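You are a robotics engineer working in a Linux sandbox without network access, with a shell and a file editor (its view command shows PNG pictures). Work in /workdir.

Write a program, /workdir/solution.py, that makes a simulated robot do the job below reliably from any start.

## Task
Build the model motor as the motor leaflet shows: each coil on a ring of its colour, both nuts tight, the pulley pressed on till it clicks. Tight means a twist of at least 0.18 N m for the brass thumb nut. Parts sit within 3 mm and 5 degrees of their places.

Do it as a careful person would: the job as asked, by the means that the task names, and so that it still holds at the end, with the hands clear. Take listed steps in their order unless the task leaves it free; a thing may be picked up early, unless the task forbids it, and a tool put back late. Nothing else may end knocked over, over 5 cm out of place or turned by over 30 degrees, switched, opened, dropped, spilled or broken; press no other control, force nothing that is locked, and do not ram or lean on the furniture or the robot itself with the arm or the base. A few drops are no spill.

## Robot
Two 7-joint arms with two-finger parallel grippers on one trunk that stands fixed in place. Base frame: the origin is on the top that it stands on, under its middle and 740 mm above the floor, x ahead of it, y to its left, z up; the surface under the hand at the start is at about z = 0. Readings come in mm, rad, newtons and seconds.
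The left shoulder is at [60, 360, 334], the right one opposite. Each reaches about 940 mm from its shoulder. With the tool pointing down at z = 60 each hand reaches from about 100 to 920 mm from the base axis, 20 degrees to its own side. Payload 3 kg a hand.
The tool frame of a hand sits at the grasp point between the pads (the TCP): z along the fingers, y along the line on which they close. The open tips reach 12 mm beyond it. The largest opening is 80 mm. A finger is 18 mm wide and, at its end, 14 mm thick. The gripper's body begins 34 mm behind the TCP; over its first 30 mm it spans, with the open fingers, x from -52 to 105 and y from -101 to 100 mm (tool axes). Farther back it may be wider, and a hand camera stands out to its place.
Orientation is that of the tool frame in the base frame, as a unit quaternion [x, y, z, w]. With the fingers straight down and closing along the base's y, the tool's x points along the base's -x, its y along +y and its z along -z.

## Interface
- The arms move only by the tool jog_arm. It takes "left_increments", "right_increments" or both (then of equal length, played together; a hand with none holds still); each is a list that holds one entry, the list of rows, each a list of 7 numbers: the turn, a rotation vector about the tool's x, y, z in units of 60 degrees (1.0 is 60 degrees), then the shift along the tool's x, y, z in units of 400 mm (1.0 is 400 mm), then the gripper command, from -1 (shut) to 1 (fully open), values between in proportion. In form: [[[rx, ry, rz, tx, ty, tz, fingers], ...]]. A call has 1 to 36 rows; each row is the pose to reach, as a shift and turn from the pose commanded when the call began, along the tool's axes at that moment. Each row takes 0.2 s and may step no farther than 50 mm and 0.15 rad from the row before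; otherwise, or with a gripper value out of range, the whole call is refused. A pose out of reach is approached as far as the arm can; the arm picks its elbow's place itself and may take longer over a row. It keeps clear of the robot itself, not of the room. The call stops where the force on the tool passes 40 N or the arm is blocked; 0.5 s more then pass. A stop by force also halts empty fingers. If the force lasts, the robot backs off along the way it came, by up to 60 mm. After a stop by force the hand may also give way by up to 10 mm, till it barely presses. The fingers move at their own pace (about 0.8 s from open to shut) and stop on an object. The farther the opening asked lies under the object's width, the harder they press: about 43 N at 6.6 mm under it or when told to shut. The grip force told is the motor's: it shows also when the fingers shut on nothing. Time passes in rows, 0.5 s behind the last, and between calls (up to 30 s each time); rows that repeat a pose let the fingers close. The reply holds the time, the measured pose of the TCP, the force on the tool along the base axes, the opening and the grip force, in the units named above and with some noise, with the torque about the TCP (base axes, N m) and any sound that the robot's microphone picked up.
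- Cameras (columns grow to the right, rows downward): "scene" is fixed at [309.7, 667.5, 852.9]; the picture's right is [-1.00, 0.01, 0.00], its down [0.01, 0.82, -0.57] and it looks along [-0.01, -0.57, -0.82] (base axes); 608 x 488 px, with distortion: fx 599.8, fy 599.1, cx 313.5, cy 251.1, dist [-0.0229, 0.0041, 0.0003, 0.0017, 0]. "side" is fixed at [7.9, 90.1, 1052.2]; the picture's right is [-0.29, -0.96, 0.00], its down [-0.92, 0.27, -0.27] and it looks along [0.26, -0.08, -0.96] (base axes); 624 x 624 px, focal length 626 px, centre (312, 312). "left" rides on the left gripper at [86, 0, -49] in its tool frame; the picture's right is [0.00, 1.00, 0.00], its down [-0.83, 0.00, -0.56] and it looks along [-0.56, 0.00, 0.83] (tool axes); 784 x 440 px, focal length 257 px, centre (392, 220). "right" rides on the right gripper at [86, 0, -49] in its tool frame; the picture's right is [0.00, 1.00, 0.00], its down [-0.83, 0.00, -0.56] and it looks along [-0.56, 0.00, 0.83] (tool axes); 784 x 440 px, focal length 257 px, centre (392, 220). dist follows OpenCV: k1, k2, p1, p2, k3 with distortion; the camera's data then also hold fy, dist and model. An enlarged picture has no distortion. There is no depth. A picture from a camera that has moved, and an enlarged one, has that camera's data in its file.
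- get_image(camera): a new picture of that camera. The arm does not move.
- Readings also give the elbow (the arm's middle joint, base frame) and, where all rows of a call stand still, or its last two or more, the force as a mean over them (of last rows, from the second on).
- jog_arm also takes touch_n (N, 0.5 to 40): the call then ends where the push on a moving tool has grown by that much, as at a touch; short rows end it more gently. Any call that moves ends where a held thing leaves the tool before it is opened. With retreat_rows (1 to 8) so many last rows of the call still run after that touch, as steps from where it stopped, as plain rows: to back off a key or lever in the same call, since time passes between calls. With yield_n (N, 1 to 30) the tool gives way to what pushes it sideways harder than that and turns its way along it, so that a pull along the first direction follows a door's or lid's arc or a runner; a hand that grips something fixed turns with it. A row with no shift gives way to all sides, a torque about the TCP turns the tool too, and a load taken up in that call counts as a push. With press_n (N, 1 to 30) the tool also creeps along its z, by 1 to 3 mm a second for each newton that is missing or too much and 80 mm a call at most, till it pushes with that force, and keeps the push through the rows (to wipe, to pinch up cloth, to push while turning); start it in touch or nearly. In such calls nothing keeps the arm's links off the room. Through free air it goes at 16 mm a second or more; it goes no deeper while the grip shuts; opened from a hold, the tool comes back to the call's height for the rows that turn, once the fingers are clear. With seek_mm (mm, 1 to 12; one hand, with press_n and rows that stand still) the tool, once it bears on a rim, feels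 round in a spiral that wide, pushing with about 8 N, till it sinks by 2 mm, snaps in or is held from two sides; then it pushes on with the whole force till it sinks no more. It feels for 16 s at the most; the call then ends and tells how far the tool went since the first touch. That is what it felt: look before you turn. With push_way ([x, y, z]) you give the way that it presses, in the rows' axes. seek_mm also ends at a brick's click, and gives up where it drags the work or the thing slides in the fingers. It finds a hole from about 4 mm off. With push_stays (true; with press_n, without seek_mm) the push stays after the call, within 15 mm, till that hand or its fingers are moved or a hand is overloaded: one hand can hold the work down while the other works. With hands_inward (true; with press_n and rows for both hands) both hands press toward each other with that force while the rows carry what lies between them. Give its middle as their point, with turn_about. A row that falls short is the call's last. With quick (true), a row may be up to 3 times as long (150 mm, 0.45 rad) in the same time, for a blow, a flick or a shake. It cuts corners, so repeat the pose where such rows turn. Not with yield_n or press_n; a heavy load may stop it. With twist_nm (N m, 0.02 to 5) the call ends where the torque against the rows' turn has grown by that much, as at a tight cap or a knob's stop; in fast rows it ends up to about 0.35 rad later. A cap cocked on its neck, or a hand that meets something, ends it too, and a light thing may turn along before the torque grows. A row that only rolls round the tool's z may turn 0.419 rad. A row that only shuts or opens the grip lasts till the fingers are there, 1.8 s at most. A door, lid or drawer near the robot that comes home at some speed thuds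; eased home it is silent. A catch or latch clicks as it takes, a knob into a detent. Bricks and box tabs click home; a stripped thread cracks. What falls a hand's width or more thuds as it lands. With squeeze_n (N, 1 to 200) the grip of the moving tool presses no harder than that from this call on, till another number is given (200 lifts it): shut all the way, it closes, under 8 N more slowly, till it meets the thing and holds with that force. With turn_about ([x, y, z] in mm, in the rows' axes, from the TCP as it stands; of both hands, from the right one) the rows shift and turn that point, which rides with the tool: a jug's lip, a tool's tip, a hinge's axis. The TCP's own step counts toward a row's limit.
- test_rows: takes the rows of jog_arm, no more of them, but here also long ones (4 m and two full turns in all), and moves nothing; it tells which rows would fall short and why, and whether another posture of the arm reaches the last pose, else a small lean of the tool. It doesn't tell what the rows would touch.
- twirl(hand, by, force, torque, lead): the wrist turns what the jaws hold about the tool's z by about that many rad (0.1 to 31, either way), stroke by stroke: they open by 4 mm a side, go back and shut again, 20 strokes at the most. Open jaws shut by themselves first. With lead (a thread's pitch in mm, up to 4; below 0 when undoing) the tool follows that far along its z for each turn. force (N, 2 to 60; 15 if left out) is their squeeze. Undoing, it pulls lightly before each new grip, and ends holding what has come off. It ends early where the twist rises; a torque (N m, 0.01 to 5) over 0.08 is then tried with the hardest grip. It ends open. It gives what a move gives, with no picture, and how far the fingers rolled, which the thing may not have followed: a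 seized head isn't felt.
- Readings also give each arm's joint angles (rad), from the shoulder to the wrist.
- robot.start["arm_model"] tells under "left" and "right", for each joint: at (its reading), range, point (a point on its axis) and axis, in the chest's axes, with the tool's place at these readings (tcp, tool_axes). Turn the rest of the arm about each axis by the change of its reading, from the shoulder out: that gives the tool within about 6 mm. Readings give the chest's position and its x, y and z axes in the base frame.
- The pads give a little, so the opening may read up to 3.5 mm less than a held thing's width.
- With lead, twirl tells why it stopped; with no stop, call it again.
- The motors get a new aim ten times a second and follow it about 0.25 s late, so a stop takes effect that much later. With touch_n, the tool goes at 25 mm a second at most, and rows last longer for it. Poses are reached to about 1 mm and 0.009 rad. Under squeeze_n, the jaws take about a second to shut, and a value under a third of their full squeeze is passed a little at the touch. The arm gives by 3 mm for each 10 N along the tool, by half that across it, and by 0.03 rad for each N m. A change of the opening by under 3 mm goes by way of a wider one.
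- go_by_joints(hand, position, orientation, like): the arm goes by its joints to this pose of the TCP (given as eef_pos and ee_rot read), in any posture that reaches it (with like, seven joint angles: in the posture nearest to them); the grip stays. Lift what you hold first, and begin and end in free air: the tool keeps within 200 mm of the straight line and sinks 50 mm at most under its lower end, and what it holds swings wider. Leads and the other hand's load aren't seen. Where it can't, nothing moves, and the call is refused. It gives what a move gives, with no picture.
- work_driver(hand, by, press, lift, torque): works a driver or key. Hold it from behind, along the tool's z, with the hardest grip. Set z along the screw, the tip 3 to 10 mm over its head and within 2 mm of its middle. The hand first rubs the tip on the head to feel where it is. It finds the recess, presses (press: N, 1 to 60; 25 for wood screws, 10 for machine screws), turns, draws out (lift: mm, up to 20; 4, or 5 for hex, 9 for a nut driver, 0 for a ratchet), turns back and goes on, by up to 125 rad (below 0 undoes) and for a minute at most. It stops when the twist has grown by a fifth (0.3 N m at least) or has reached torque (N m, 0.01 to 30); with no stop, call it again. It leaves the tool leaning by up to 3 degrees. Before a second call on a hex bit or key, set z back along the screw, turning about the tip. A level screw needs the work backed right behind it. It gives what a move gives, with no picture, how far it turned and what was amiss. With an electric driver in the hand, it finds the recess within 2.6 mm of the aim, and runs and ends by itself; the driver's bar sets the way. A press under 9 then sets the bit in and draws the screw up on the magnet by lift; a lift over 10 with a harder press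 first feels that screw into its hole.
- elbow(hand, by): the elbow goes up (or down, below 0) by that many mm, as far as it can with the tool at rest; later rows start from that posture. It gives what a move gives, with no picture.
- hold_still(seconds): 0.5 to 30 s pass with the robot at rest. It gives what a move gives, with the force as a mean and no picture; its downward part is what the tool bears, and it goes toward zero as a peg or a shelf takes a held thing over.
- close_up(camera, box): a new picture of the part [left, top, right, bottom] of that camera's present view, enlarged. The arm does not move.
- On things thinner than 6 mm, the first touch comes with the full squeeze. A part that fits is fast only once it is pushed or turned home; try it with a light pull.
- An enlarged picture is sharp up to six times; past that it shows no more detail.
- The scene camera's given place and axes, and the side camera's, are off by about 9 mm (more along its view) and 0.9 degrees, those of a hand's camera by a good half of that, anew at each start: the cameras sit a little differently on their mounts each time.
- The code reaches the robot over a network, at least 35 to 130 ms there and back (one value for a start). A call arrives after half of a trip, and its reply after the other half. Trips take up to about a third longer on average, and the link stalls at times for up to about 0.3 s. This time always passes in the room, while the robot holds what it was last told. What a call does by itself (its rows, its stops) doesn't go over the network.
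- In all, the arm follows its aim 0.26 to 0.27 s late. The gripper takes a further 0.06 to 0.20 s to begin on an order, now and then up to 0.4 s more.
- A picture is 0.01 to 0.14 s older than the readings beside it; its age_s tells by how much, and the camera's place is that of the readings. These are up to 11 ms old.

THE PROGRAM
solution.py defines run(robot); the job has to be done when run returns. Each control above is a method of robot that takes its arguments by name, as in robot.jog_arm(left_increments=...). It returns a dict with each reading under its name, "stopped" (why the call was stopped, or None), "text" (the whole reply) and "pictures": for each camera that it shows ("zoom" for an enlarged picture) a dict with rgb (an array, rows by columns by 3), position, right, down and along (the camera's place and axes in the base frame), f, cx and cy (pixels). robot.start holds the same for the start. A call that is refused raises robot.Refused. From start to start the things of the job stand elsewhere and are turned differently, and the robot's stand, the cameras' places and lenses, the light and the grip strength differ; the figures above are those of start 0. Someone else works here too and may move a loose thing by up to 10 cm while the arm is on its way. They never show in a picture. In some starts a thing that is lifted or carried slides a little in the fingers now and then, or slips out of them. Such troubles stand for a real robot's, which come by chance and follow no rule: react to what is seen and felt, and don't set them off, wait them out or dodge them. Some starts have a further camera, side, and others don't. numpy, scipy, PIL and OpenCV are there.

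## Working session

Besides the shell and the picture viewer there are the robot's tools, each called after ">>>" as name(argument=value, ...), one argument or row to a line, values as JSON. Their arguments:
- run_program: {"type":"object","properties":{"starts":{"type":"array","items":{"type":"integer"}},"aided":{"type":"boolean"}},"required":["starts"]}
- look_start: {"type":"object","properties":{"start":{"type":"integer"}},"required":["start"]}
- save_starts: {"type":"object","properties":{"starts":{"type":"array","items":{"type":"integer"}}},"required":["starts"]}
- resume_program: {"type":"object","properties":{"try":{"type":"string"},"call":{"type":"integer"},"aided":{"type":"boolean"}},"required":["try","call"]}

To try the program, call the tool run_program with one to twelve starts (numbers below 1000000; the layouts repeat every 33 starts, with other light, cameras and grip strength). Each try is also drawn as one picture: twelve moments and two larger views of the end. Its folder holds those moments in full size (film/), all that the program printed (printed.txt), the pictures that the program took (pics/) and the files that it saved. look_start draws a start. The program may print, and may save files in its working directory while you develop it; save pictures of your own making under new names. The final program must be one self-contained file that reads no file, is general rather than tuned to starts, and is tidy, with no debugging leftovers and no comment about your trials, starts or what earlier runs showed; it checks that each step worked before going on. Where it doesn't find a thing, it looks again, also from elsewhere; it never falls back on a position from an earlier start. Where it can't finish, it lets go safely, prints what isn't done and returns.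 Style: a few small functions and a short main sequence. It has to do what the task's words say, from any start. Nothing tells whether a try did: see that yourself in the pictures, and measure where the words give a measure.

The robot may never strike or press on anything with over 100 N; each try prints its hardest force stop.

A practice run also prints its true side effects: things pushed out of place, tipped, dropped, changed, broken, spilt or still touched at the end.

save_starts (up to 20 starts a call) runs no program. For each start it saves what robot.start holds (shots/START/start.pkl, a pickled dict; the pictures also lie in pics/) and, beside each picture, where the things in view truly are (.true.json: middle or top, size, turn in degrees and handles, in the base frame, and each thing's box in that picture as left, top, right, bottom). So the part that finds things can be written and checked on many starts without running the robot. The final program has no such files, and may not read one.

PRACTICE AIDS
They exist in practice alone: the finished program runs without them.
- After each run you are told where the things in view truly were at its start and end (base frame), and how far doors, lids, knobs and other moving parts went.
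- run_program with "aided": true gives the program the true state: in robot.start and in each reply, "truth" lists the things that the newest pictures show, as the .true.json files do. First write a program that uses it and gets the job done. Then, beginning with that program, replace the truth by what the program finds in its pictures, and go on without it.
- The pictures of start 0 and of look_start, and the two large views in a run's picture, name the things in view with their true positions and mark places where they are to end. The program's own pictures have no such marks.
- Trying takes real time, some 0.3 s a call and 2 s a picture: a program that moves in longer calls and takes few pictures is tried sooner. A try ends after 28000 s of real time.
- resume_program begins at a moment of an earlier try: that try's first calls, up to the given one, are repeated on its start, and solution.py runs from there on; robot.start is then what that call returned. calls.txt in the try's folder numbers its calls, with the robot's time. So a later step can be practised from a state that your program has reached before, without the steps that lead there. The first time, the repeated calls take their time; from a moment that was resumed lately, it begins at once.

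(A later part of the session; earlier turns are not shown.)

```bash
cd /workdir && ls && wc -l src/* && cat src/a_head.py src/b_kit.py
```

```text
__pycache__
dv.py
exp
mk.sh
mont.py
pics
runs
shots
solution.py
src
start0
truth.py
v
vis0.py
   70 src/a_head.py
  150 src/b_kit.py
  145 src/c_arm.py
  113 src/d_plan.py
   32 src/dev.py
  183 src/e_see.py
   72 src/f_map.py
  137 src/g_find.py
  902 total
"""Builds the model motor of the leaflet with two arms, guided by the hand cameras and by touch.

Lengths are in mm and the base frame, unless said otherwise. A pose is a position and a rotation matrix.
"""
from dataclasses import dataclass, field, replace
from functools import cached_property
from itertools import product

import cv2
import numpy as np
from scipy.ndimage import gaussian_filter1d, map_coordinates
from scipy.spatial import KDTree
from scipy.spatial.distance import cdist
from scipy.spatial.transform import Rotation

UP = np.array([0.0, 0.0, 1.0])


class Trouble(Exception):
    """A step did not work."""


def unit(v):
    return v / (np.linalg.norm(v, axis=-1, keepdims=True) + 1e-12)


def turn(axis, degrees):
    return Rotation.from_euler(axis, degrees, degrees=True).as_matrix()


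def spin(vector):
    return Rotation.from_rotvec(vector).as_matrix()


def swing(a, b):
    """The shortest rotation that takes direction a to direction b."""
    return Rotation.align_vectors([b], [a])[0].as_matrix()


def angle(a, b):
    return np.degrees(np.arccos(np.clip(np.dot(unit(a), unit(b)), -1, 1)))


def gap(a, b):
    """The distance between two points as seen from above."""
    return np.linalg.norm((np.asarray(a) - b)[..., :2], axis=-1)


def pointing(yaw, tilt=0.0):
    """Fingers down, turned about the vertical, then leant so that the camera rises."""
    return turn("z", yaw) @ np.diag([-1.0, 1.0, -1.0]) @ turn("y", tilt)


def ring(radius, count):
    t = np.linspace(0, 2 * np.pi, count, endpoint=False)
    return radius * np.stack([np.cos(t), np.sin(t), 0 * t], 1)

def line(a, b):
    """Points along a line, each with the stretch of line that it stands for."""
    a, b = np.array(a, float), np.array(b, float)
    count = int(np.linalg.norm(b - a) ** 0.6) + 1
    return np.c_[a + (np.arange(count)[:, None] + 0.5) / count * (b - a), np.tile((b - a) / count, (count, 1))]


def grid(centre, reach, step):
    """Points on a level plane about a centre."""
    x, y = (np.arange(-(r // step), r // step + 1) * step for r in np.broadcast_to(reach, 2))
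    return centre + np.stack(np.meshgrid(x, y, [0.0]), -1).reshape(-1, 3)


# ---------------------------------------------------------------- the kit

CORES = ring(44, 6)
STUDS = np.array([[0.0, 85.0, 0.0], [0.0, -85.0, 0.0]])
SLAB_TOP = 20.0  # of the motor's base plate and of the wooden stand


@dataclass(frozen=True)
class Shape:
    """Upright rods (x, y, radius, bottom, top), blocks (half x, half y, bottom, top), round edges (x, y, radius, z)."""
    rods: tuple = ()
    blocks: tuple = ()
    circles: tuple = ()

    def __add__(self, other):
        return Shape(self.rods + other.rods, self.blocks + other.blocks, self.circles + other.circles)

    def at(self, *places):
        """The shape at each of some places; blocks only change their height."""
        return Shape(tuple((a + x, b + y, r, low + z, top + z) for x, y, z in places for a, b, r, low, top in self.rods),
                     tuple((a, b, low + z, top + z) for x, y, z in places for a, b, low, top in self.blocks),
                     tuple((a + x, b + y, r, c + z) for x, y, z in places for a, b, r, c in self.circles))

    @cached_property
    def height(self):
        return max(solid[-1] for solid in self.rods + self.blocks)

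    @cached_property
    def skin(self):
        """Points all over the surface."""
        points = []
        for x, y, radius, bottom, top in self.rods:
            for z in np.linspace(bottom, top, int((top - bottom) / 7) + 2):
                points.append(ring(radius, max(8, int(radius * 1.3))) + [x, y, z])
            points += [ring(r, int(r) + 1) + [x, y, top] for r in np.arange(0, radius - 4, 8)]
        for a, b, bottom, top in self.blocks:
            face = np.array(list(product(np.linspace(-a, a, int(a / 4) + 1), np.linspace(-b, b, int(b / 4) + 1), [0])))
            rim = face[(abs(face[:, 0]) == a) | (abs(face[:, 1]) == b)]
            points += [face + top * UP, rim + (bottom + top) / 2 * UP, rim + bottom * UP]
        return np.vstack(points)

    @cached_property
    def rims(self):
        """The sharp edges, in the form that line gives."""
        parts = []
        for x, y, radius, z in self.circles:
            points = ring(radius, int(7 * radius ** 0.5))
            parts.append(np.c_[points + [x, y, z], np.cross(UP, points) * 2 * np.pi / len(points)])
        for a, b, *levels in self.blocks:
            corners = [(a, b), (-a, b), (-a, -b), (a, -b), (a, b)]
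            parts += [line((*p, z), (*q, z)) for p, q in zip(corners, corners[1:]) for z in levels]
        return np.vstack(parts)


def turned(*profile):
    """A round shape, from the corners (radius, z) of its profile."""
    rods = tuple((0, 0, max(r, s), z, top) for (r, z), (s, top) in zip(profile, profile[1:]) if top > z)
    return Shape(rods, (), tuple((0, 0, *corner) for corner in profile))


def block(half_x, half_y, top):
    return Shape(blocks=((half_x, half_y, 0, top),))


@dataclass(eq=False)
class Kind:
    """What is known of one kind of thing."""
    name: str
    shape: Shape
    tints: tuple = ()  # the tints that show within reach of its middle, each with at least that share
    reach: float = 0.0
    share: float = 0.3
    tilts: tuple = (0, 90)  # in which it can rest; with one over 90 among them, its two ends differ
    width: float = 0.0  # between the pads
    waist: float = 0.0  # where on its axis it is gripped
    ledge: float = 0.0  # the finger tips stay this far over its foot

    @property
    def small(self):
        return 0 < self.reach < 18 and not self.shape.blocks

    @property
    def reversible(self):
        return max(self.tilts) <= 90


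BOBBIN = turned((5.5, 1), (6.5, 0), (15, 0), (15, 2), (14, 2), (14, 22), (15, 22), (15, 23.7), (6.5, 24), (5.5, 23))
COILS = {tint: Kind(f"{tint} coil", BOBBIN, (tint,), 15, 0.1, width=30, waist=12, ledge=12)
         for tint in ("red", "yellow", "blue")}
BUSH = Kind("bush", turned((4.2, 1), (5.4, 0), (7, 0), (8, 1), (8, 8), (12, 8), (12, 17), (11, 18), (5.4, 18), (4.2, 17)),
            ("bronze",), 12, tilts=(0, 63, 90, 180), width=24, waist=13, ledge=9.5)
NUT = Kind("nut", turned((3.2, 1), (4.3, 0), (7, 0), (7, 4), (13, 4), (13, 14), (12, 15), (4.3, 15), (3.2, 14)),
           ("yellow",), 13, tilts=(0, 90, 180), width=26, waist=9.5, ledge=5)
PULLEY = Kind("pulley", turned((3.1, 1), (4.2, 0), (17, 0), (17, 3), (13, 3), (13, 13), (17, 13), (17, 16), (4.2, 16),
                               (3.1, 15)), ("orange",), 17, width=34, waist=8, ledge=1.5)
SPACER = Kind("spacer", turned((4, 0), (8, 0), (8, 60), (4, 60)), width=16, waist=49)
ROTOR = Kind("rotor", turned((4, 0), (4, 16), (11, 16), (11, 37), (58, 37), (58, 43), (11, 43), (11, 63), (4, 63),
                             (4, 92), (3, 92), (3, 103), (2, 104)),
             ("red", "green"), 54, 0.02, (0, 34, 132), width=8, waist=82)
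BRIDGE = Kind("bridge", block(16, 100, 10) + turned((8.2, 10)) + turned((3.8, 10)).at(*STUDS),
              ("green",), 16, 0.4, (0,), width=32, waist=5, ledge=1.5)
PLATE = Kind("base plate", block(75, 105, SLAB_TOP) + turned((8, 19.6)) + turned((3, 20), (3, 100)).at(*STUDS)
             + turned((18.3, 20), (13.1, 20), (5, 20), (5, 44), (3.5, 46)).at(*CORES), tuple(COILS), 62, 0.012, (0,))
STAND = Kind("stand", block(92.5, 95, SLAB_TOP), ("wood",), 90, 0.4, (0,))
PARTS = [ROTOR, BRIDGE, PULLEY] + 2 * [*COILS.values(), BUSH, NUT, SPACER]


@dataclass(eq=False)
class Thing:
    """A thing at a pose; its origin is the middle of its foot when it stands as in the leaflet."""
    kind: Kind
    pos: np.ndarray
    rot: np.ndarray = field(default_factory=lambda: np.eye(3))
    score: float = 0.0  # how well the last pictures bore it out

    @property
    def shape(self):
        return self.kind.shape

    @property
    def axis(self):
        return self.rot[:, 2]

    @property
    def middle(self):
        return self.at(self.shape.height / 2 * UP)

    @property
    def skin(self):
        return self.at(self.shape.skin)

    def at(self, points):
        return self.pos + np.asarray(points, float) @ self.rot.T

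    def moved(self, pos, rot=np.eye(3)):
        """The same thing, carried by a frame that goes from the origin to this pose."""
        return replace(self, pos=pos + rot @ self.pos, rot=rot @ self.rot)

    def within(self, pos, rot):
        """The same thing, given in the frame that has this pose."""
        return self.moved(-rot.T @ pos, rot.T)

    def reversed(self):
        return replace(self, pos=self.at(self.shape.height * UP), rot=self.rot @ turn("x", 180))

    def covers(self, points):
        """Which points lie over or under its first block."""
        return (abs((points - self.pos) @ self.rot)[..., :2] < self.shape.blocks[0][:2]).all(-1)
```

```bash
cd /workdir && cat src/c_arm.py src/d_plan.py src/dev.py mk.sh
```

```text
# ---------------------------------------------------------------- arms and hands

PAD = np.array([0.0, 0.0, 3.0])  # the pads' middle in the tool frame


def hand_boxes(opening):
    """The hand as boxes (low corners, high corners) in the tool frame; the fingers and the body come first."""
    w, boxes = opening / 2, []
    for out, back, front in ((15, -6, 12), (21, -14, -6), (27, -34, -14)):
        boxes += [(-10, w, back, 10, w + out, front), (-10, -w - out, back, 10, -w, front)]
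    boxes += [(-20, -102, -112, 20, 102, -34), (-32, -60, -112, 32, 60, -70), (-53, -17, -84, 0, 17, -45),
              (74, -16, -84, 109, 16, -48), (0, -8, -98, 80, 8, -68), (-47, -92, -150, 47, 92, -107)]
    boxes = np.array(boxes, float)
    return boxes[:, :3], boxes[:, 3:]


def clearance(pos, rot, boxes, cloud, cap=30.0):
    """How far boxes carried at a pose keep from the points of a cloud; below 0 they reach into it."""
    low, high = boxes
    local = (cloud - pos) @ rot
    local = local[((local > low.min(0) - cap) & (local < high.max(0) + cap)).all(1)]
    over = np.maximum(low - local[:, None], local[:, None] - high)
    return (np.linalg.norm(np.maximum(over, 0), axis=2) + np.minimum(over.max(2), 0)).min(initial=cap)


def lowest(pos, rot, boxes):
    return pos[2] + np.minimum(boxes[0] * rot[2], boxes[1] * rot[2]).sum(1).min()


class Chain:
    """An arm's kinematics, for many postures at once."""

    def __init__(self, model, chest):
        self.zero = np.array(model["at"])
        self.low, self.high = np.array(model["range"]).T
        self.points, self.axes = np.array(model["point"]) + chest, unit(np.array(model["axis"]))
        self.tcp, self.tool = np.array(model["tcp"]) + chest, np.array(model["tool_axes"]).T
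        self.shoulder = self.points[0]

    def forward(self, q):
        rot, shift, points, axes = np.tile(np.eye(3), (len(q), 1, 1)), 0.0, [], []
        for k in range(7):
            points.append(rot @ self.points[k] + shift)
            axes.append(rot @ self.axes[k])
            rot = rot @ spin((q[:, k] - self.zero[k])[:, None] * self.axes[k])
            shift = points[-1] - rot @ self.points[k]
        return rot @ self.tcp + shift, rot @ self.tool, np.stack(points, 1), np.stack(axes, 1)

    def strain(self, q):
        """How far each joint is toward its stop, from -1 to 1."""
        return (2 * q - self.low - self.high) / (self.high - self.low)

    def solve(self, pos, rot, q, steps=40):
        """Postures near q for these poses, kept off the stops, and which of them reach."""
        for step in range(steps):
            now, facing, points, axes = self.forward(q)
            error = np.c_[(pos - now) / 300, Rotation.from_matrix(rot @ facing.transpose(0, 2, 1)).as_rotvec()]
            columns = np.concatenate([np.cross(axes, now[:, None] - points) / 300, axes], 2)
            jacobian = columns.transpose(0, 2, 1)
            inverse = columns @ np.linalg.inv(jacobian @ columns + 1e-3 * np.eye(6))
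            ease = -0.2 * self.strain(q) ** 9 * (step < steps - 6)
            change = ease + (inverse @ (error[..., None] - jacobian @ ease[..., None]))[..., 0]
            change *= np.minimum(1, 0.4 / (abs(change).max(1, keepdims=True) + 1e-9))
            q = np.clip(q + change, self.low + 0.03, self.high - 0.03)
        return q, np.linalg.norm(error, axis=1) < 0.006

    def seeds(self, pos):
        """Postures to search from: the elbow up or to either side, each with two rolls of the wrist."""
        away = pos - self.shoulder
        bearing = np.arctan2(away[:, 1], away[:, 0]) * np.sign(self.axes[0, 2])
        table = [(a, b, c, 2.4, d, e, roll) for roll in (-2.2, 0.6) for a, b, c, d, e in (
            (0, 0, 0, 0, 0.9), (-0.9, -0.8, 0.9, 0.7, 0.9), (0.9, -0.8, -0.9, -0.7, 0.9))]
        return np.array(table)[None] + bearing[:, None, None] * np.eye(7)[0]


class Hand:
    """One arm with its gripper and camera, and the last readings of them."""

    def __init__(self, robot, side):
        self.robot, self.side = robot, side
        self.chain = Chain(robot.start["arm_model"][side], np.array(robot.start["chest position"]))
        self.mount = np.zeros(6)  # the camera's shift and turn from its given place
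        self.white = np.ones(3)
        self.held = None  # the held thing, in the tool frame
        self.opening = 80.0
        self.read(robot.start)

    def read(self, reply, aim=None):
        """Takes in a reply; aim is the pose last commanded, where that is known."""
        self.pos = np.array(reply[f"{self.side}_eef_pos"])
        self.rot = Rotation.from_quat(reply[f"{self.side}_ee_rot"]).as_matrix()
        self.q = np.array(reply[f"{self.side}_joint angles"])
        self.force = np.array(reply[f"{self.side}_contact_force"])
        self.width = reply[f"{self.side}_width"]
        self.aim = aim if aim and np.linalg.norm(aim[0] - self.pos) < 5 else (self.pos, self.rot)
        return reply

    def rows(self, pos, rot, step=40.0, rest=0):
        shift = self.aim[1].T @ (pos - self.aim[0])
        twist = Rotation.from_matrix(self.aim[1].T @ rot).as_rotvec()
        count = int(min(max(np.linalg.norm(shift) / step, np.linalg.norm(twist) / 0.14) + 1, 36 - rest))
        parts = np.minimum(np.arange(1, count + rest + 1) / count, 1)
        rows = [[*(t * twist / np.radians(60)), *(t * shift / 400), self.opening / 40 - 1] for t in parts]
        return {f"{self.side}_increments": [np.array(rows).tolist()]}

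    def jog(self, pos=None, rot=None, step=40.0, rest=0, **options):
        """Goes straight to a pose; what is left out of it stays as it is."""
        start = self.aim[0]
        pos, rot = start if pos is None else pos, self.aim[1] if rot is None else rot
        reply = self.robot.jog_arm(**self.rows(pos, rot, step, rest), **options)
        if "press_n" in options or "yield_n" in options:
            return self.read(reply)
        if reply["stopped"]:
            way = unit(pos - start)
            pos = start + way * np.dot(reply[f"{self.side}_eef_pos"] - start, way)
        return self.read(reply, (pos, rot))

    def can_jog(self, pos, rot):
        return f"{self.side} hand would fall short" not in self.robot.test_rows(**self.rows(pos, rot))

    def fingers(self, opening, **options):
        self.opening = float(np.clip(opening, 0, 80))
        return self.jog(**options)

    def go(self, pos, rot, q=None):
        """Goes to a pose by the joints, which is also the most exact way; False if the robot refuses."""
        try:
            reply = self.robot.go_by_joints(hand=self.side, position=pos.tolist(),
                                            orientation=Rotation.from_matrix(rot).as_quat().tolist(),
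                                            like=(self.q if q is None else q).tolist())
        except self.robot.Refused:
            return False
        self.read(reply, (pos, rot))
        return np.linalg.norm(self.pos - pos) < 8

    def boxes(self):
        """The hand and what it holds, as boxes."""
        low, high = hand_boxes(self.width)
        if self.held:
            points = self.held.skin
            low, high = np.vstack([low, points.min(0)]), np.vstack([high, points.max(0)])
        return low, high


# ---------------------------------------------------------------- planning moves

@dataclass(eq=False)
class Plan:
    """A working pose of a hand, the place over it from which it is approached, and the posture there."""
    hand: Hand
    pos: np.ndarray
    rot: np.ndarray
    over: np.ndarray
    cost: float = 0.0
    q: np.ndarray = None


def robot_cloud(hands):
    """The robot's own fixed parts: the mast, and the arms' pedestals and shoulders."""
    mast = Shape(((0, 0, 50, 0, 110), (-30, 0, 35, 110, 500), (25, 0, 35, 70, 125)))
    pedestal = Shape(((-35, 0, 95, 0, 30), (0, 0, 72, 0, 270), (0, 0, 120, 270, 400)))
    return np.vstack([mast.skin] + [pedestal.skin + hand.chain.shoulder * [1, 1, 0] for hand in hands])


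def arm_clearance(joints, cloud, cap=30.0):
    """How far the wrist and the forearm keep from a cloud, given the joints' points."""
    balls = np.array([joints[5], (joints[5] + joints[6]) / 2, 0.7 * joints[5] + 0.3 * joints[3], joints[3]])
    near = cloud[cloud[:, 2] > balls[:, 2].min() - 90]
    return (cdist(near, balls) - 60).min(initial=cap)


def with_room(plans, opening, cloud, least=1.0):
    """Those plans that leave the hand room on its way in, with the lack of room added to their cost."""
    boxes, found = hand_boxes(opening), []
    near = cloud[gap(cloud, plans[0].pos) < 260] if plans else cloud
    for plan in plans:
        if lowest(plan.pos, plan.rot, boxes) > 0.8:
            room = min(clearance(plan.pos + rise * UP, plan.rot, boxes, near) for rise in (0, 30))
            if room >= least:
                plan.cost += 60 / (room + 3)
                found.append(plan)
    return found


def reachable(plans, cloud, roll_room=0.0):
    """Those plans that their arm reaches, each with its best posture; the cheapest first."""
    found = []
    for hand in {plan.hand for plan in plans}:
        own, chain = [plan for plan in plans if plan.hand is hand], hand.chain
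        seeds = chain.seeds(np.array([plan.pos for plan in own]))
        each = seeds.shape[1]
        pos, rot, over = (np.repeat([getattr(p, key) for p in own], each, 0) for key in ("pos", "rot", "over"))
        q, good = chain.solve(pos, rot, seeds.reshape(-1, 7))
        q_over, good_over = chain.solve(over, rot, q, steps=16)
        strain = np.maximum(abs(chain.strain(q)), abs(chain.strain(q_over)))
        strain[:, 6] += roll_room
        cost = (8 * (strain ** 12).sum(1) + 2 * abs(q[:, 2]) + 2 * abs(q[:, 4]) + 0.4 * abs(q_over - hand.q).max(1)
                + 2 * abs(q_over - q).max(1))
        cost[~(good & good_over)] = np.inf
        joints, joints_over = chain.forward(q)[2], chain.forward(q_over)[2]
        for k, plan in enumerate(own):
            best = k * each + cost[k * each:(k + 1) * each].argmin()
            if np.isfinite(cost[best]):
                room = min(arm_clearance(j[best], cloud) for j in (joints, joints_over))
                plan.q, plan.cost = q_over[best], plan.cost + cost[best] + 0.3 * (30 - room)
                found += [plan] if room > 0 else []
    return sorted(found, key=lambda plan: plan.cost)


def route_clearance(hand, postures, cloud):
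    """The least room that the hand has when the joints go evenly from one posture to the next."""
    legs = [np.linspace(a, b, int(abs(b - a).max() * 10) + 3)[1:-1] for a, b in zip(postures, postures[1:])]
    pos, rot, joints, _ = hand.chain.forward(np.vstack(legs))
    boxes = hand.boxes()
    return min(min(clearance(p, r, boxes, cloud), lowest(p, r, boxes), arm_clearance(j, cloud) + 10)
               for p, r, j in zip(pos, rot, joints))


def steadied(chain, start, end, depth=2):
    """The stops after start, with more put in where the joints' even way would tip a held thing."""
    (pos,), (rot,), _, _ = chain.forward((start[2] + end[2])[None] / 2)
    up = unit(start[1][2] + end[1][2])
    if depth == 0 or angle(rot[2], up) < 7:
        return [end]
    pos[2], rot = max(pos[2], (start[0][2] + end[0][2]) / 2), swing(rot @ up, UP) @ rot
    (q,), (good,) = chain.solve(pos[None], rot[None], (start[2] + end[2])[None] / 2, steps=16)
    if not good:
        return [end]
    return steadied(chain, start, (pos, rot, q), depth - 1) + steadied(chain, (pos, rot, q), end, depth - 1)


def routes(hand, goal):
    """Ways to a goal (position, rotation, posture) as lists of such stops: the direct one, then ever higher ones."""
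    start = hand.pos, hand.rot, hand.q
    for level in (0, 150, 200, 260, 340, 420):
        stops = [start]
        for pos, rot, q in (start, goal):
            for outward in (0, 50, 100) if pos[2] < level - 20 else ():
                raised = pos * [1, 1, 0] + level * UP + outward * unit((pos - hand.chain.shoulder) * [1, 1, 0])
                (posture,), (good,) = hand.chain.solve(raised[None], rot[None], q[None], steps=16)
                if good:
                    stops.append((raised, rot, posture))
                    break
        legs = zip(stops, stops[1:] + [goal])
        yield [stop for a, b in legs for stop in (steadied(hand.chain, a, b) if hand.held else [b])]


def travel(plan, cloud):
    """Takes the hand to the place over a plan by the lowest way that is clear; False if there is none."""
    hand = plan.hand
    ends = min(clearance(p, r, hand.boxes(), cloud) for p, r in ((hand.pos, hand.rot), (plan.over, plan.rot)))
    for stops in routes(hand, (plan.over, plan.rot, plan.q)):
        if route_clearance(hand, [hand.q] + [stop[2] for stop in stops], cloud) > min(22, ends - 3):
            return all(hand.go(*stop) for stop in stops)
    return False



# ---- development only
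import time as _time
_LOG = open("log.txt", "w")
np.set_printoptions(suppress=True, precision=1, linewidth=200)
def log(*a):
    print(*a, file=_LOG, flush=True)
class Spy:
    def __init__(self, robot):
        self._r = robot; self.start = robot.start; self.Refused = robot.Refused; self.n = 0; self.t = 0
    def __getattr__(self, name):
        def call(**kw):
            side = kw.get("hand") or kw.get("camera") or ("left" if "left_increments" in kw else "right")
            args = {k: v for k, v in kw.items() if not k.endswith("increments") and k not in ("hand", "camera", "like", "orientation", "position")}
            self.n += 1
            try:
                r = getattr(self._r, name)(**kw)
            except self.Refused as e:
                self.n -= 1
                log(f"  #{self.n} {name} {side} REFUSED {e}", np.round(kw.get("position", 0)), np.round(kw.get("like", 0), 2).tolist()); raise
            extra = [l for l in r["text"].split("\n") if not l.startswith(("left_", "right_", "chest", "time_s", "left joints", "right joints", "head", "taken")) and "has an f" not in l and "stops so far" not in l]
            extra = [l.replace("the force on the tool changed by as much as was asked; the commanded pose now lies on the row's line, as far along as the tool got", "TOUCH") for l in extra]
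            if "time_s" in r:
                rows = kw.get(side + "_increments")
                d = np.array(rows[0][-1][3:6]) * 400 if rows else ""
                dq = f"dq {abs(np.array(kw['like']) - r[side + '_joint angles']).max():.2f}" if "like" in kw else ""
                log(f"  #{self.n} t{r['time_s']} {name} {side[0]} {d} {args or ''} -> {r[side + '_eef_pos']} F{r[side + '_contact_force']} T{r[side + '_wrist_torque'][2]} w{r[side + '_width']} g{r[side + '_grip_force']} {dq}", extra or "")
            else:
                for p in r["pictures"].values(): p["call"] = self.n
                log(f"  #{self.n} {name} {side[0]} {args or ''}", extra or "")
            return r
        return call
#!/bin/bash
# mk.sh exp.py : dev build
cd /workdir; cat src/[a-z]_*.py src/dev.py "$@" > solution.py; python3 -m py_compile solution.py && echo built
```

```bash
cd /workdir && cat src/e_see.py src/f_map.py src/g_find.py
```

```text
# ---------------------------------------------------------------- seeing: outlines against edges

FAINT = 0.05  # the contrast of an edge that counts half


class View:
    """A picture from a hand's camera."""

    def __init__(self, picture, hand):
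        self.hand, self.rgb, self.f = hand, np.ascontiguousarray(picture["rgb"], np.uint8), picture["f"]
        self.centre = np.array([picture["cx"], picture["cy"]]) - 0.5
        self.place = np.array(picture["position"], float)
        self.given = Rotation.from_matrix(np.transpose([picture[k] for k in ("right", "down", "along")])).as_matrix()
        self.tool, self.fingers = (hand.pos, hand.rot), [corners[:6] for corners in hand_boxes(hand.width)]
        self.fields = {}

    @property
    def eye(self):
        return self.place + self.given @ self.hand.mount[:3]

    @property
    def axes(self):
        return self.given @ spin(self.hand.mount[3:])

    @cached_property
    def hsv(self):
        return cv2.cvtColor((self.rgb / self.hand.white).astype(np.float32) / 255, cv2.COLOR_RGB2HSV)

    def project(self, points):
        local = (points - self.eye) @ self.axes
        return self.centre + self.f * local[..., :2] / np.maximum(local[..., 2:], 1)

    def rays(self, pixels):
        flat = (pixels - self.centre) / self.f
        return np.concatenate([flat, np.ones_like(flat[..., :1])], -1) @ self.axes.T

    def inside(self, pixels):
        return ((pixels > 3) & (pixels < np.array(self.rgb.shape[1::-1]) - 4)).all(-1)

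    def shows(self, points):
        """Which points are in the picture and not behind the fingers."""
        pos, rot = self.tool
        return self.inside(self.project(points)) & ~behind_boxes((points - pos) @ rot, (self.eye - pos) @ rot,
                                                                 *self.fingers)

    def clear(self):
        """The picture's pixels that the fingers leave free."""
        mask = np.ones(self.rgb.shape[:2], np.uint8)
        for low, high in zip(*self.fingers):
            corners = np.array(list(product(*zip(low - 3, high + 3)))) @ self.tool[1].T + self.tool[0]
            cv2.fillConvexPoly(mask, cv2.convexHull(self.project(corners).astype(np.int32)), 0)
        return mask

    def pixel(self, point):
        """The size of a pixel at a point."""
        return max((point - self.eye) @ self.axes[:, 2], 1) / self.f

    def shrink(self, point, size):
        """The factor by which to shrink the picture for pixels of about that size at a point."""
        return 2 ** (max(0, round(2 * np.log2(size / self.pixel(point)))) / 2)

    def edges(self, shrink):
        """Each pixel's contrast, and the contrast times the cosine and the sine of twice its direction."""
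        if shrink not in self.fields:
            image = cv2.resize(self.rgb, None, fx=1 / shrink, fy=1 / shrink, interpolation=cv2.INTER_AREA)
            image = cv2.GaussianBlur(image.astype(np.float32), (0, 0), 0.6)
            logs = np.log(image + 25)
            logs -= 0.7 * logs.mean(2, keepdims=True)  # colour counts more than shade
            x, y = (cv2.Scharr(logs, -1, *way) / 10 for way in ((1, 0), (0, 1)))
            xx, yy, xy = (x * x).sum(2), (y * y).sum(2), (x * y).sum(2)
            strength = np.sqrt(xx + yy) + 1e-6
            self.fields[shrink] = np.dstack([strength, (xx - yy) / strength, 2 * xy / strength])
        return self.fields[shrink]

    def across(self, pixels, normals, shrink):
        """The contrast at pixels, and how much of it runs along the normals (from -1 to 1)."""
        field = sample(self.edges(shrink), (pixels + 0.5) / shrink - 0.5)
        x, y = normals[..., 0], normals[..., 1]
        return field[..., 0], (field[..., 1] * (x * x - y * y) + field[..., 2] * 2 * x * y) / (field[..., 0] + 1e-9)


def white_of(views):
    """A camera's colour cast, from the bright, pale surfaces that it saw."""
    pixels = np.vstack([view.rgb[::8, ::8].reshape(-1, 3) for view in views]) + 1.0
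    pixels = pixels[pixels.max(1) < 250]
    pale = pixels[pixels.min(1) > np.percentile(pixels.min(1), 65)]
    return np.median(pale / pale.mean(1, keepdims=True), 0)


def sample(image, pixels):
    return cv2.remap(image, pixels.astype(np.float32), None, cv2.INTER_LINEAR)


def behind_boxes(points, eye, low, high):
    a, b = ((bound - points[:, None]) / (eye - points + 1e-9)[:, None] for bound in (low, high))
    return (np.maximum(np.minimum(a, b).max(2), 0) < np.minimum(np.maximum(a, b).min(2), 1)).any(1)


def behind(points, eye, thing):
    """Which points a thing hides from an eye."""
    points, eye = (points - thing.pos) @ thing.rot, (eye - thing.pos) @ thing.rot
    hidden = np.zeros(len(points), bool)
    if thing.shape.rods:
        rods, way = np.array(thing.shape.rods, float), (eye - points + 1e-9)[:, None]
        off, flat = points[:, None, :2] - rods[:, :2], (way[..., :2] ** 2).sum(2)
        middle = -(off * way[..., :2]).sum(2) / flat
        half = np.sqrt(np.maximum(middle ** 2 - ((off ** 2).sum(2) - (rods[:, 2] - 0.1) ** 2) / flat, 0))
        a, b = ((z - points[:, 2:]) / way[..., 2] for z in (rods[:, 3] + 0.1, rods[:, 4] - 0.1))
        enter, leave = np.maximum(middle - half, np.minimum(a, b)), np.minimum(middle + half, np.maximum(a, b))
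        hidden |= (np.maximum(enter, 0) < np.minimum(leave, 1)).any(1)
    for x, y, bottom, top in thing.shape.blocks:
        hidden |= behind_boxes(points, eye, np.array([[-x, -y, bottom]]) + 0.1, np.array([[x, y, top]]) - 0.1)
    return hidden


def outline(thing, view, screens=()):
    """The edges that a thing should show in a view: their points, their normals in the picture, their lengths there."""
    eye, parts = (view.eye - thing.pos) @ thing.rot, [thing.shape.rims]
    for x, y, radius, bottom, top in thing.shape.rods:
        bearing, reach = np.arctan2(eye[1] - y, eye[0] - x), gap(eye, np.array([x, y, 0]))
        for side in (-1, 1) if reach > radius and top - bottom > 4 else ():
            t = bearing + side * np.arccos(radius / reach)
            foot = x + radius * np.cos(t), y + radius * np.sin(t)
            parts.append(line((*foot, bottom), (*foot, top)))
    edges = np.vstack(parts)
    points, stretches = thing.at(edges[:, :3]), edges[:, 3:] @ thing.rot.T
    seen, raised = view.shows(points), points + 1.5 * unit(view.eye - points)
    for screen in (thing, *screens):
        seen &= ~behind(raised, view.eye, screen)
    along = view.project(points[seen] + stretches[seen] / 2) - view.project(points[seen] - stretches[seen] / 2)
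    return points[seen], unit(along)[:, ::-1] * [1, -1], np.linalg.norm(along, axis=1)


def agreement(thing, view, shifts, size, screens=()):
    """For each shift of a thing, how well a view's edges follow its outline; and the outline's length in mm."""
    points, normals, lengths = outline(thing, view, screens)
    if len(points) < 8:
        return np.zeros(len(shifts)), 0.0
    contrast, along = view.across(view.project(points + shifts[:, None]), normals, view.shrink(thing.middle, size))
    return (along * contrast / (contrast + FAINT)) @ lengths / lengths.sum(), lengths.sum() * view.pixel(thing.middle)


def misfits(thing, view, size, screens=()):
    """For the outline's points: how far off the nearest edge is (pixels), its weight, and the pull per mm of a shift."""
    points, normals, lengths = outline(thing, view, screens)
    if len(points) < 8:
        return np.zeros((0, 3)), np.zeros(0), np.zeros(0), np.zeros((0, 3))
    shrink, pixels, steps = view.shrink(thing.middle, size), view.project(points), np.arange(-3, 3.1, 0.5)
    contrast, along = view.across(pixels[:, None] + steps[:, None] * shrink * normals[:, None], normals[:, None], shrink)
    profile = gaussian_filter1d(contrast * np.maximum(along, 0), 1.0, axis=1, mode="nearest")
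    before, here, after = profile[:, :-2], profile[:, 1:-1], profile[:, 2:]
    merit = (here > before) * (here >= after) * here / (here + FAINT) * np.exp(-steps[1:-1] ** 2 / 8)
    best = np.arange(len(points)), merit.argmax(1)
    offsets = steps[1:-1][best[1]] + 0.25 * (before - after)[best] / ((before - 2 * here + after)[best] - 1e-9)
    slope = np.c_[normals, -((pixels - view.centre) / view.f * normals).sum(1)] @ view.axes.T
    pull = slope * view.f / shrink / ((points - view.eye) @ view.axes[:, 2:])
    return points, np.clip(offsets, -3, 3), merit[best] * np.minimum(lengths / shrink / 3, 1), pull


def robust_step(jacobian, offsets, weights, give, gone):
    """The change that best removes offsets, where each unknown may give so much and has gone so far already."""
    change, stiffness = np.zeros(len(give)), 1 / (np.asarray(give, float) + 1e-6) ** 2
    for spread in (1.5, 0.8, 0.5, 0.4):
        weighted = jacobian.T * weights / (1 + ((offsets - jacobian @ change) / spread) ** 2)
        change = np.linalg.solve(weighted @ jacobian + np.diag(stiffness), weighted @ offsets - stiffness * gone)
    return change


def fit(thing, views, give, sizes, axes=np.eye(3), screens=()):
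    """A thing moved onto the views' edges; give is how far it may shift along and turn about the axes (mm, rad)."""
    thing, gone = replace(thing), np.zeros(6)
    for size in sizes:
        points, offsets, weights, pull = map(np.concatenate, zip(*[misfits(thing, v, size, screens) for v in views]))
        middle = thing.middle
        jacobian = np.c_[pull @ axes, np.cross(points - middle, pull) @ axes]
        change = robust_step(jacobian, offsets, weights, give, gone)
        gone, twist = gone + change, spin(axes @ change[3:])
        thing.pos, thing.rot = middle + axes @ change[:3] + twist @ (thing.pos - middle), twist @ thing.rot
    scores, lengths = np.transpose([np.hstack(agreement(thing, v, np.zeros((1, 3)), sizes[-1], screens)) for v in views])
    thing.score = scores @ lengths / (lengths.sum() + 10)
    return thing


# ---------------------------------------------------------------- seeing: the heights of the surroundings

CELL, CORNER, CELLS = 8.0, np.array([-160.0, -1000.0]), (115, 250)
FLOOR = -740.0


def texture(view):
    """A picture's fine pattern at even contrast, blank where the fingers are."""
    image = cv2.GaussianBlur(np.log(view.rgb.mean(2, dtype=np.float32) + 30), (0, 0), 0.6)
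    fine = image - cv2.GaussianBlur(image, (0, 0), 2.5)
    return fine / np.sqrt(cv2.GaussianBlur(fine ** 2, (0, 0), 2.5) + 0.015 ** 2) * view.clear()


def level_map(view, z):
    """The matrix that takes (x, y, 1) on a level plane to a view's pixels."""
    lens = np.array([[view.f, 0, view.centre[0]], [0, view.f, view.centre[1]], [0, 0, 1]])
    return lens @ view.axes.T @ np.c_[np.eye(3)[:, :2], z * UP - view.eye]


def matched_points(view, others, patterns):
    """The points (in the camera's axes) at which a view's pattern is found again in others from the same height."""
    levels = view.eye[2] - 1 / np.linspace(1 / (view.eye[2] + 20), 1 / (view.eye[2] - 300), 110)
    best, found = np.zeros((2, *patterns[view][::2, ::2].shape), np.float32)
    for z in (FLOOR, *levels):
        back, likeness = np.linalg.inv(level_map(view, z)), []
        for other in others:
            warped = cv2.warpPerspective(patterns[other], level_map(other, z) @ back, view.rgb.shape[1::-1],
                                         flags=cv2.INTER_LINEAR | cv2.WARP_INVERSE_MAP)
            likeness.append(cv2.GaussianBlur(cv2.pyrDown(patterns[view] * warped), (0, 0), 1.0))
        score = (np.sum(likeness, 0) - np.min(likeness, 0)) / (len(others) - 1)
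        found[score > best], best = z, np.maximum(best, score)
    contrast = view.edges(1)[..., 0]
    on_edge = (contrast > 0.6 * cv2.dilate(contrast, np.ones((9, 9), np.uint8)))[::2, ::2]
    rows, columns = np.nonzero((best > 0.36) & on_edge & (found > FLOOR))
    rays = view.rays(2.0 * np.c_[columns, rows])
    return rays * ((found[rows, columns] - view.eye[2]) / rays[:, 2])[:, None] @ view.axes


def relief(views):
    """For each of a row of views, the points in space that it shares with its neighbours."""
    patterns = {view: texture(view) for view in views}
    return {view: matched_points(view, sorted(views, key=lambda v: abs(v.eye[1] - view.eye[1]))[1:5], patterns)
            for view in views}


def agreed_points(reliefs):
    """The raised points that at least three views found, in the base frame."""
    clouds = [view.eye + points @ view.axes.T for view, points in reliefs.items()]
    clouds = [cloud[cloud[:, 2] > 12] for cloud in clouds]
    points = np.vstack(clouds)
    votes = sum(np.isfinite(KDTree(cloud).query(points, distance_upper_bound=5)[0]) for cloud in clouds)
    return points[votes >= 3]


def obstacles(points, things):
    """A cloud for all that stands about, from seen points; what these show of known things is left out."""
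    for thing in things:
        points = points[KDTree(thing.skin).query(points)[0] > 14]
    cells = ((points[:, :2] - CORNER) // CELL).astype(int)
    inside = ((cells >= 0) & (cells < CELLS)).all(1)
    tops, counts = np.zeros((2, *CELLS), np.float32)
    np.maximum.at(tops, tuple(cells[inside].T), points[inside, 2])
    np.add.at(counts, tuple(cells[inside].T), 1)
    tops[cv2.blur(counts, (3, 3)) < 1] = 0
    tops = cv2.morphologyEx(tops, cv2.MORPH_CLOSE, np.ones((5, 5), np.uint8))
    _, islands, sizes, _ = cv2.connectedComponentsWithStats((tops > 0).astype(np.uint8))
    tops[sizes[islands, cv2.CC_STAT_AREA] < 40] = 0
    sides = cv2.erode(tops, np.ones((3, 3), np.uint8))
    return np.array([(*(CORNER + CELL * (np.array(cell) + 0.5)), z) for cell in zip(*np.nonzero(tops))
                     for z in np.arange(tops[cell], min(sides[cell] + 8, tops[cell] - 1), -14)]).reshape(-1, 3)


# ---------------------------------------------------------------- seeing: finding things

# From which hue to which, and the least saturation.
TINTS = {"red": (-14, 11, 0.35), "orange": (12, 24, 0.5), "bronze": (20, 34, 0.58), "wood": (26, 38, 0.38),
         "yellow": (33, 60, 0.38), "green": (120, 147, 0.38), "blue": (214, 240, 0.3), "copper": (8, 30, 0.4)}
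SURE = 0.48  # the score from which a thing counts as seen


def tinted(hsv, tint):
    low, high, least = TINTS[tint]
    return ((hsv[..., 0] - low) % 360 < high - low) & (hsv[..., 1] > least) & (hsv[..., 2] > 0.06)


def colours(view, points):
    columns, rows = view.project(points[view.shows(points)]).round().astype(int).T
    return view.hsv[rows, columns]


def likely(kind, view, places):
    """Those places that are in view and have the tints of a kind about them."""
    lift = min(0.8 * kind.shape.height, 45 if kind is ROTOR else SLAB_TOP) * UP
    places = places[view.inside(view.project(places + lift))]
    for tint in kind.tints:
        if len(places):
            side = int(2 * kind.reach / view.pixel(places.mean(0) + lift)) + 1
            near = cv2.blur(tinted(view.hsv, tint).astype(np.float32), (side, side))
            places = places[map_coordinates(near, view.project(places + lift).T[::-1], order=0) > kind.share]
    return places


def resting(kind, tilts):
    """The ways in which a kind can lie on a level surface at some tilts, with its middle over the origin."""
    poses = []
    for tilt in tilts:
        step = 6 if kind.shape.blocks else 15 if tilt % 180 else 360
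        for yaw in range(0, 180 if kind.reversible else 360, step):
            thing = Thing(kind, np.zeros(3), turn("z", yaw) @ turn("y", tilt))
            poses.append(thing.moved(-np.r_[thing.middle[:2], thing.skin[:, 2].min()]))
    return poses


def apart(things, least):
    """The best things, without those that lie near a better one."""
    kept = []
    for thing in sorted(things, key=lambda thing: -thing.score):
        if all(gap(thing.middle, other.middle) > least for other in kept):
            kept.append(thing)
    return kept


def guesses(poses, view, places, size, screens):
    """The poses and places at which a thing's outline follows a view's edges best."""
    side = max(view.eye[2] / 7, 25)
    patches = np.unique(places // [side, side, 5], axis=0, return_inverse=True)[1].ravel()
    for patch in np.unique(patches):
        own = places[patches == patch]
        scores = np.array([agreement(pose.moved(own.mean(0)), view, own - own.mean(0), size, screens)[0]
                           for pose in poses])
        while scores.max() > 0.22:
            pose, place = np.unravel_index(scores.argmax(), scores.shape)
            yield replace(poses[pose].moved(own[place]), score=scores.max())
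            scores[:, gap(own, own[place]) < 20] = 0


def overlap(thing, view):
    """How well a small thing covers the patch of its tint (0 to 1), and the shift that would centre it on the patch."""
    points = grid(thing.middle, thing.kind.reach + 9, 1.2)
    points = points[view.shows(points) & (gap(points, thing.middle) < thing.kind.reach + 9)]
    covered, hsv = behind(points + 50 * unit(points - view.eye), view.eye, thing), colours(view, points)
    patch = tinted(hsv, thing.kind.tints[0])
    if patch.sum() < 20 or not covered.any():
        return 0.0, np.zeros(3)
    patch |= tinted(hsv, "copper") & (thing.shape is BOBBIN)
    return (covered & patch).sum() / (covered | patch).sum(), points[patch].mean(0) - points[covered].mean(0)


def scales(thing, views, size):
    """Pixel sizes to fit at, from size down to the finest that the views give."""
    finest = max(0.3, min(view.pixel(thing.middle) for view in views))
    return [*np.geomspace(max(size, finest), finest, 4), finest]


def settled(thing, views, size, screens=()):
    """A resting thing, fitted to views from a guess that is good to about size."""
    loose = thing.kind is ROTOR
    thing = fit(thing, views, [8, 8, 0.1 + 3 * loose, 0.1 * loose, 0.1 * loose, 0.2], scales(thing, views, size),
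                screens=screens)
    if thing.kind.small:
        thing.score = (thing.score + np.mean([overlap(thing, view)[0] for view in views])) / 2
    return thing


def examined(guess, views, screens):
    """The small thing at the place of an upright guess, in the resting pose that suits the views best."""
    poses = [pose.moved(guess.pos) for pose in resting(guess.kind, guess.kind.tilts)]
    level = [pose for pose in poses if abs(pose.axis[2]) > 0.9]
    poses = [pose.moved(overlap(pose, views[0])[1]) for pose in poses if pose not in level]
    poses.sort(key=lambda pose: -overlap(pose, views[0])[0])
    return max((settled(pose, views, 1.4, screens) for pose in level + poses[:3]), key=lambda thing: thing.score)


def search(kind, views, places, count=1, screens=()):
    """The things of a kind that views show at some places, the best first; places lie on a grid of 2 mm."""
    size, found = 2.0 if kind.small or kind is SPACER else 4.0, []
    places = places[((places[:, :2] - places[:1, :2]) % size < 1).all(1)]
    for tilt in kind.tilts[:1 if kind.small else None]:
        poses, rough = resting(kind, [tilt]), []
        for view in views:
            own = places[abs(places[:, 1] - view.eye[1]) < (110 if len(views) > 4 else np.inf)]
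            rough += guesses(poses, view, likely(kind, view, own), size, screens)
        for thing in apart(rough, 10)[:3 + 2 * count]:
            best = sorted((v for v in views if v.shows(thing.middle[None])[0]), key=lambda v: gap(v.eye, thing.pos))
            best = [view for view in best if view.hand is best[0].hand][:3]
            if best:
                found.append(examined(thing, best, screens) if kind.small else settled(thing, best, size, screens))
        found = apart([thing for thing in found if thing.score > SURE], 15)
        if len(found) >= count:
            break
    return found


def calibrate(plate, views, size):
    """Fits the mount of one hand's camera, and the plate's place, to its views of the plate."""
    hand, gone = views[0].hand, np.r_[np.zeros(6), views[0].hand.mount]
    for size in np.geomspace(size, 0.35, 9):
        rows = []
        for view in views:
            points, offsets, weights, pull = misfits(plate, view, size)
            rows.append(np.c_[pull, np.cross(points - plate.pos, pull), -pull @ view.axes,
                              -np.cross(points - view.eye, pull) @ view.axes, offsets, weights])
        rows = np.vstack(rows)
        change = robust_step(rows[:, :12], rows[:, 12], rows[:, 13], [50, 50, 0, 0, 0, 0.2] + [4] * 3 + [0.008] * 3, gone)
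        gone = gone + change
        plate, hand.mount = replace(plate, pos=plate.pos + change[:3], rot=spin(change[3:6]) @ plate.rot), gone[6:]
    return fit(plate, views, np.zeros(6), [0.35])
```

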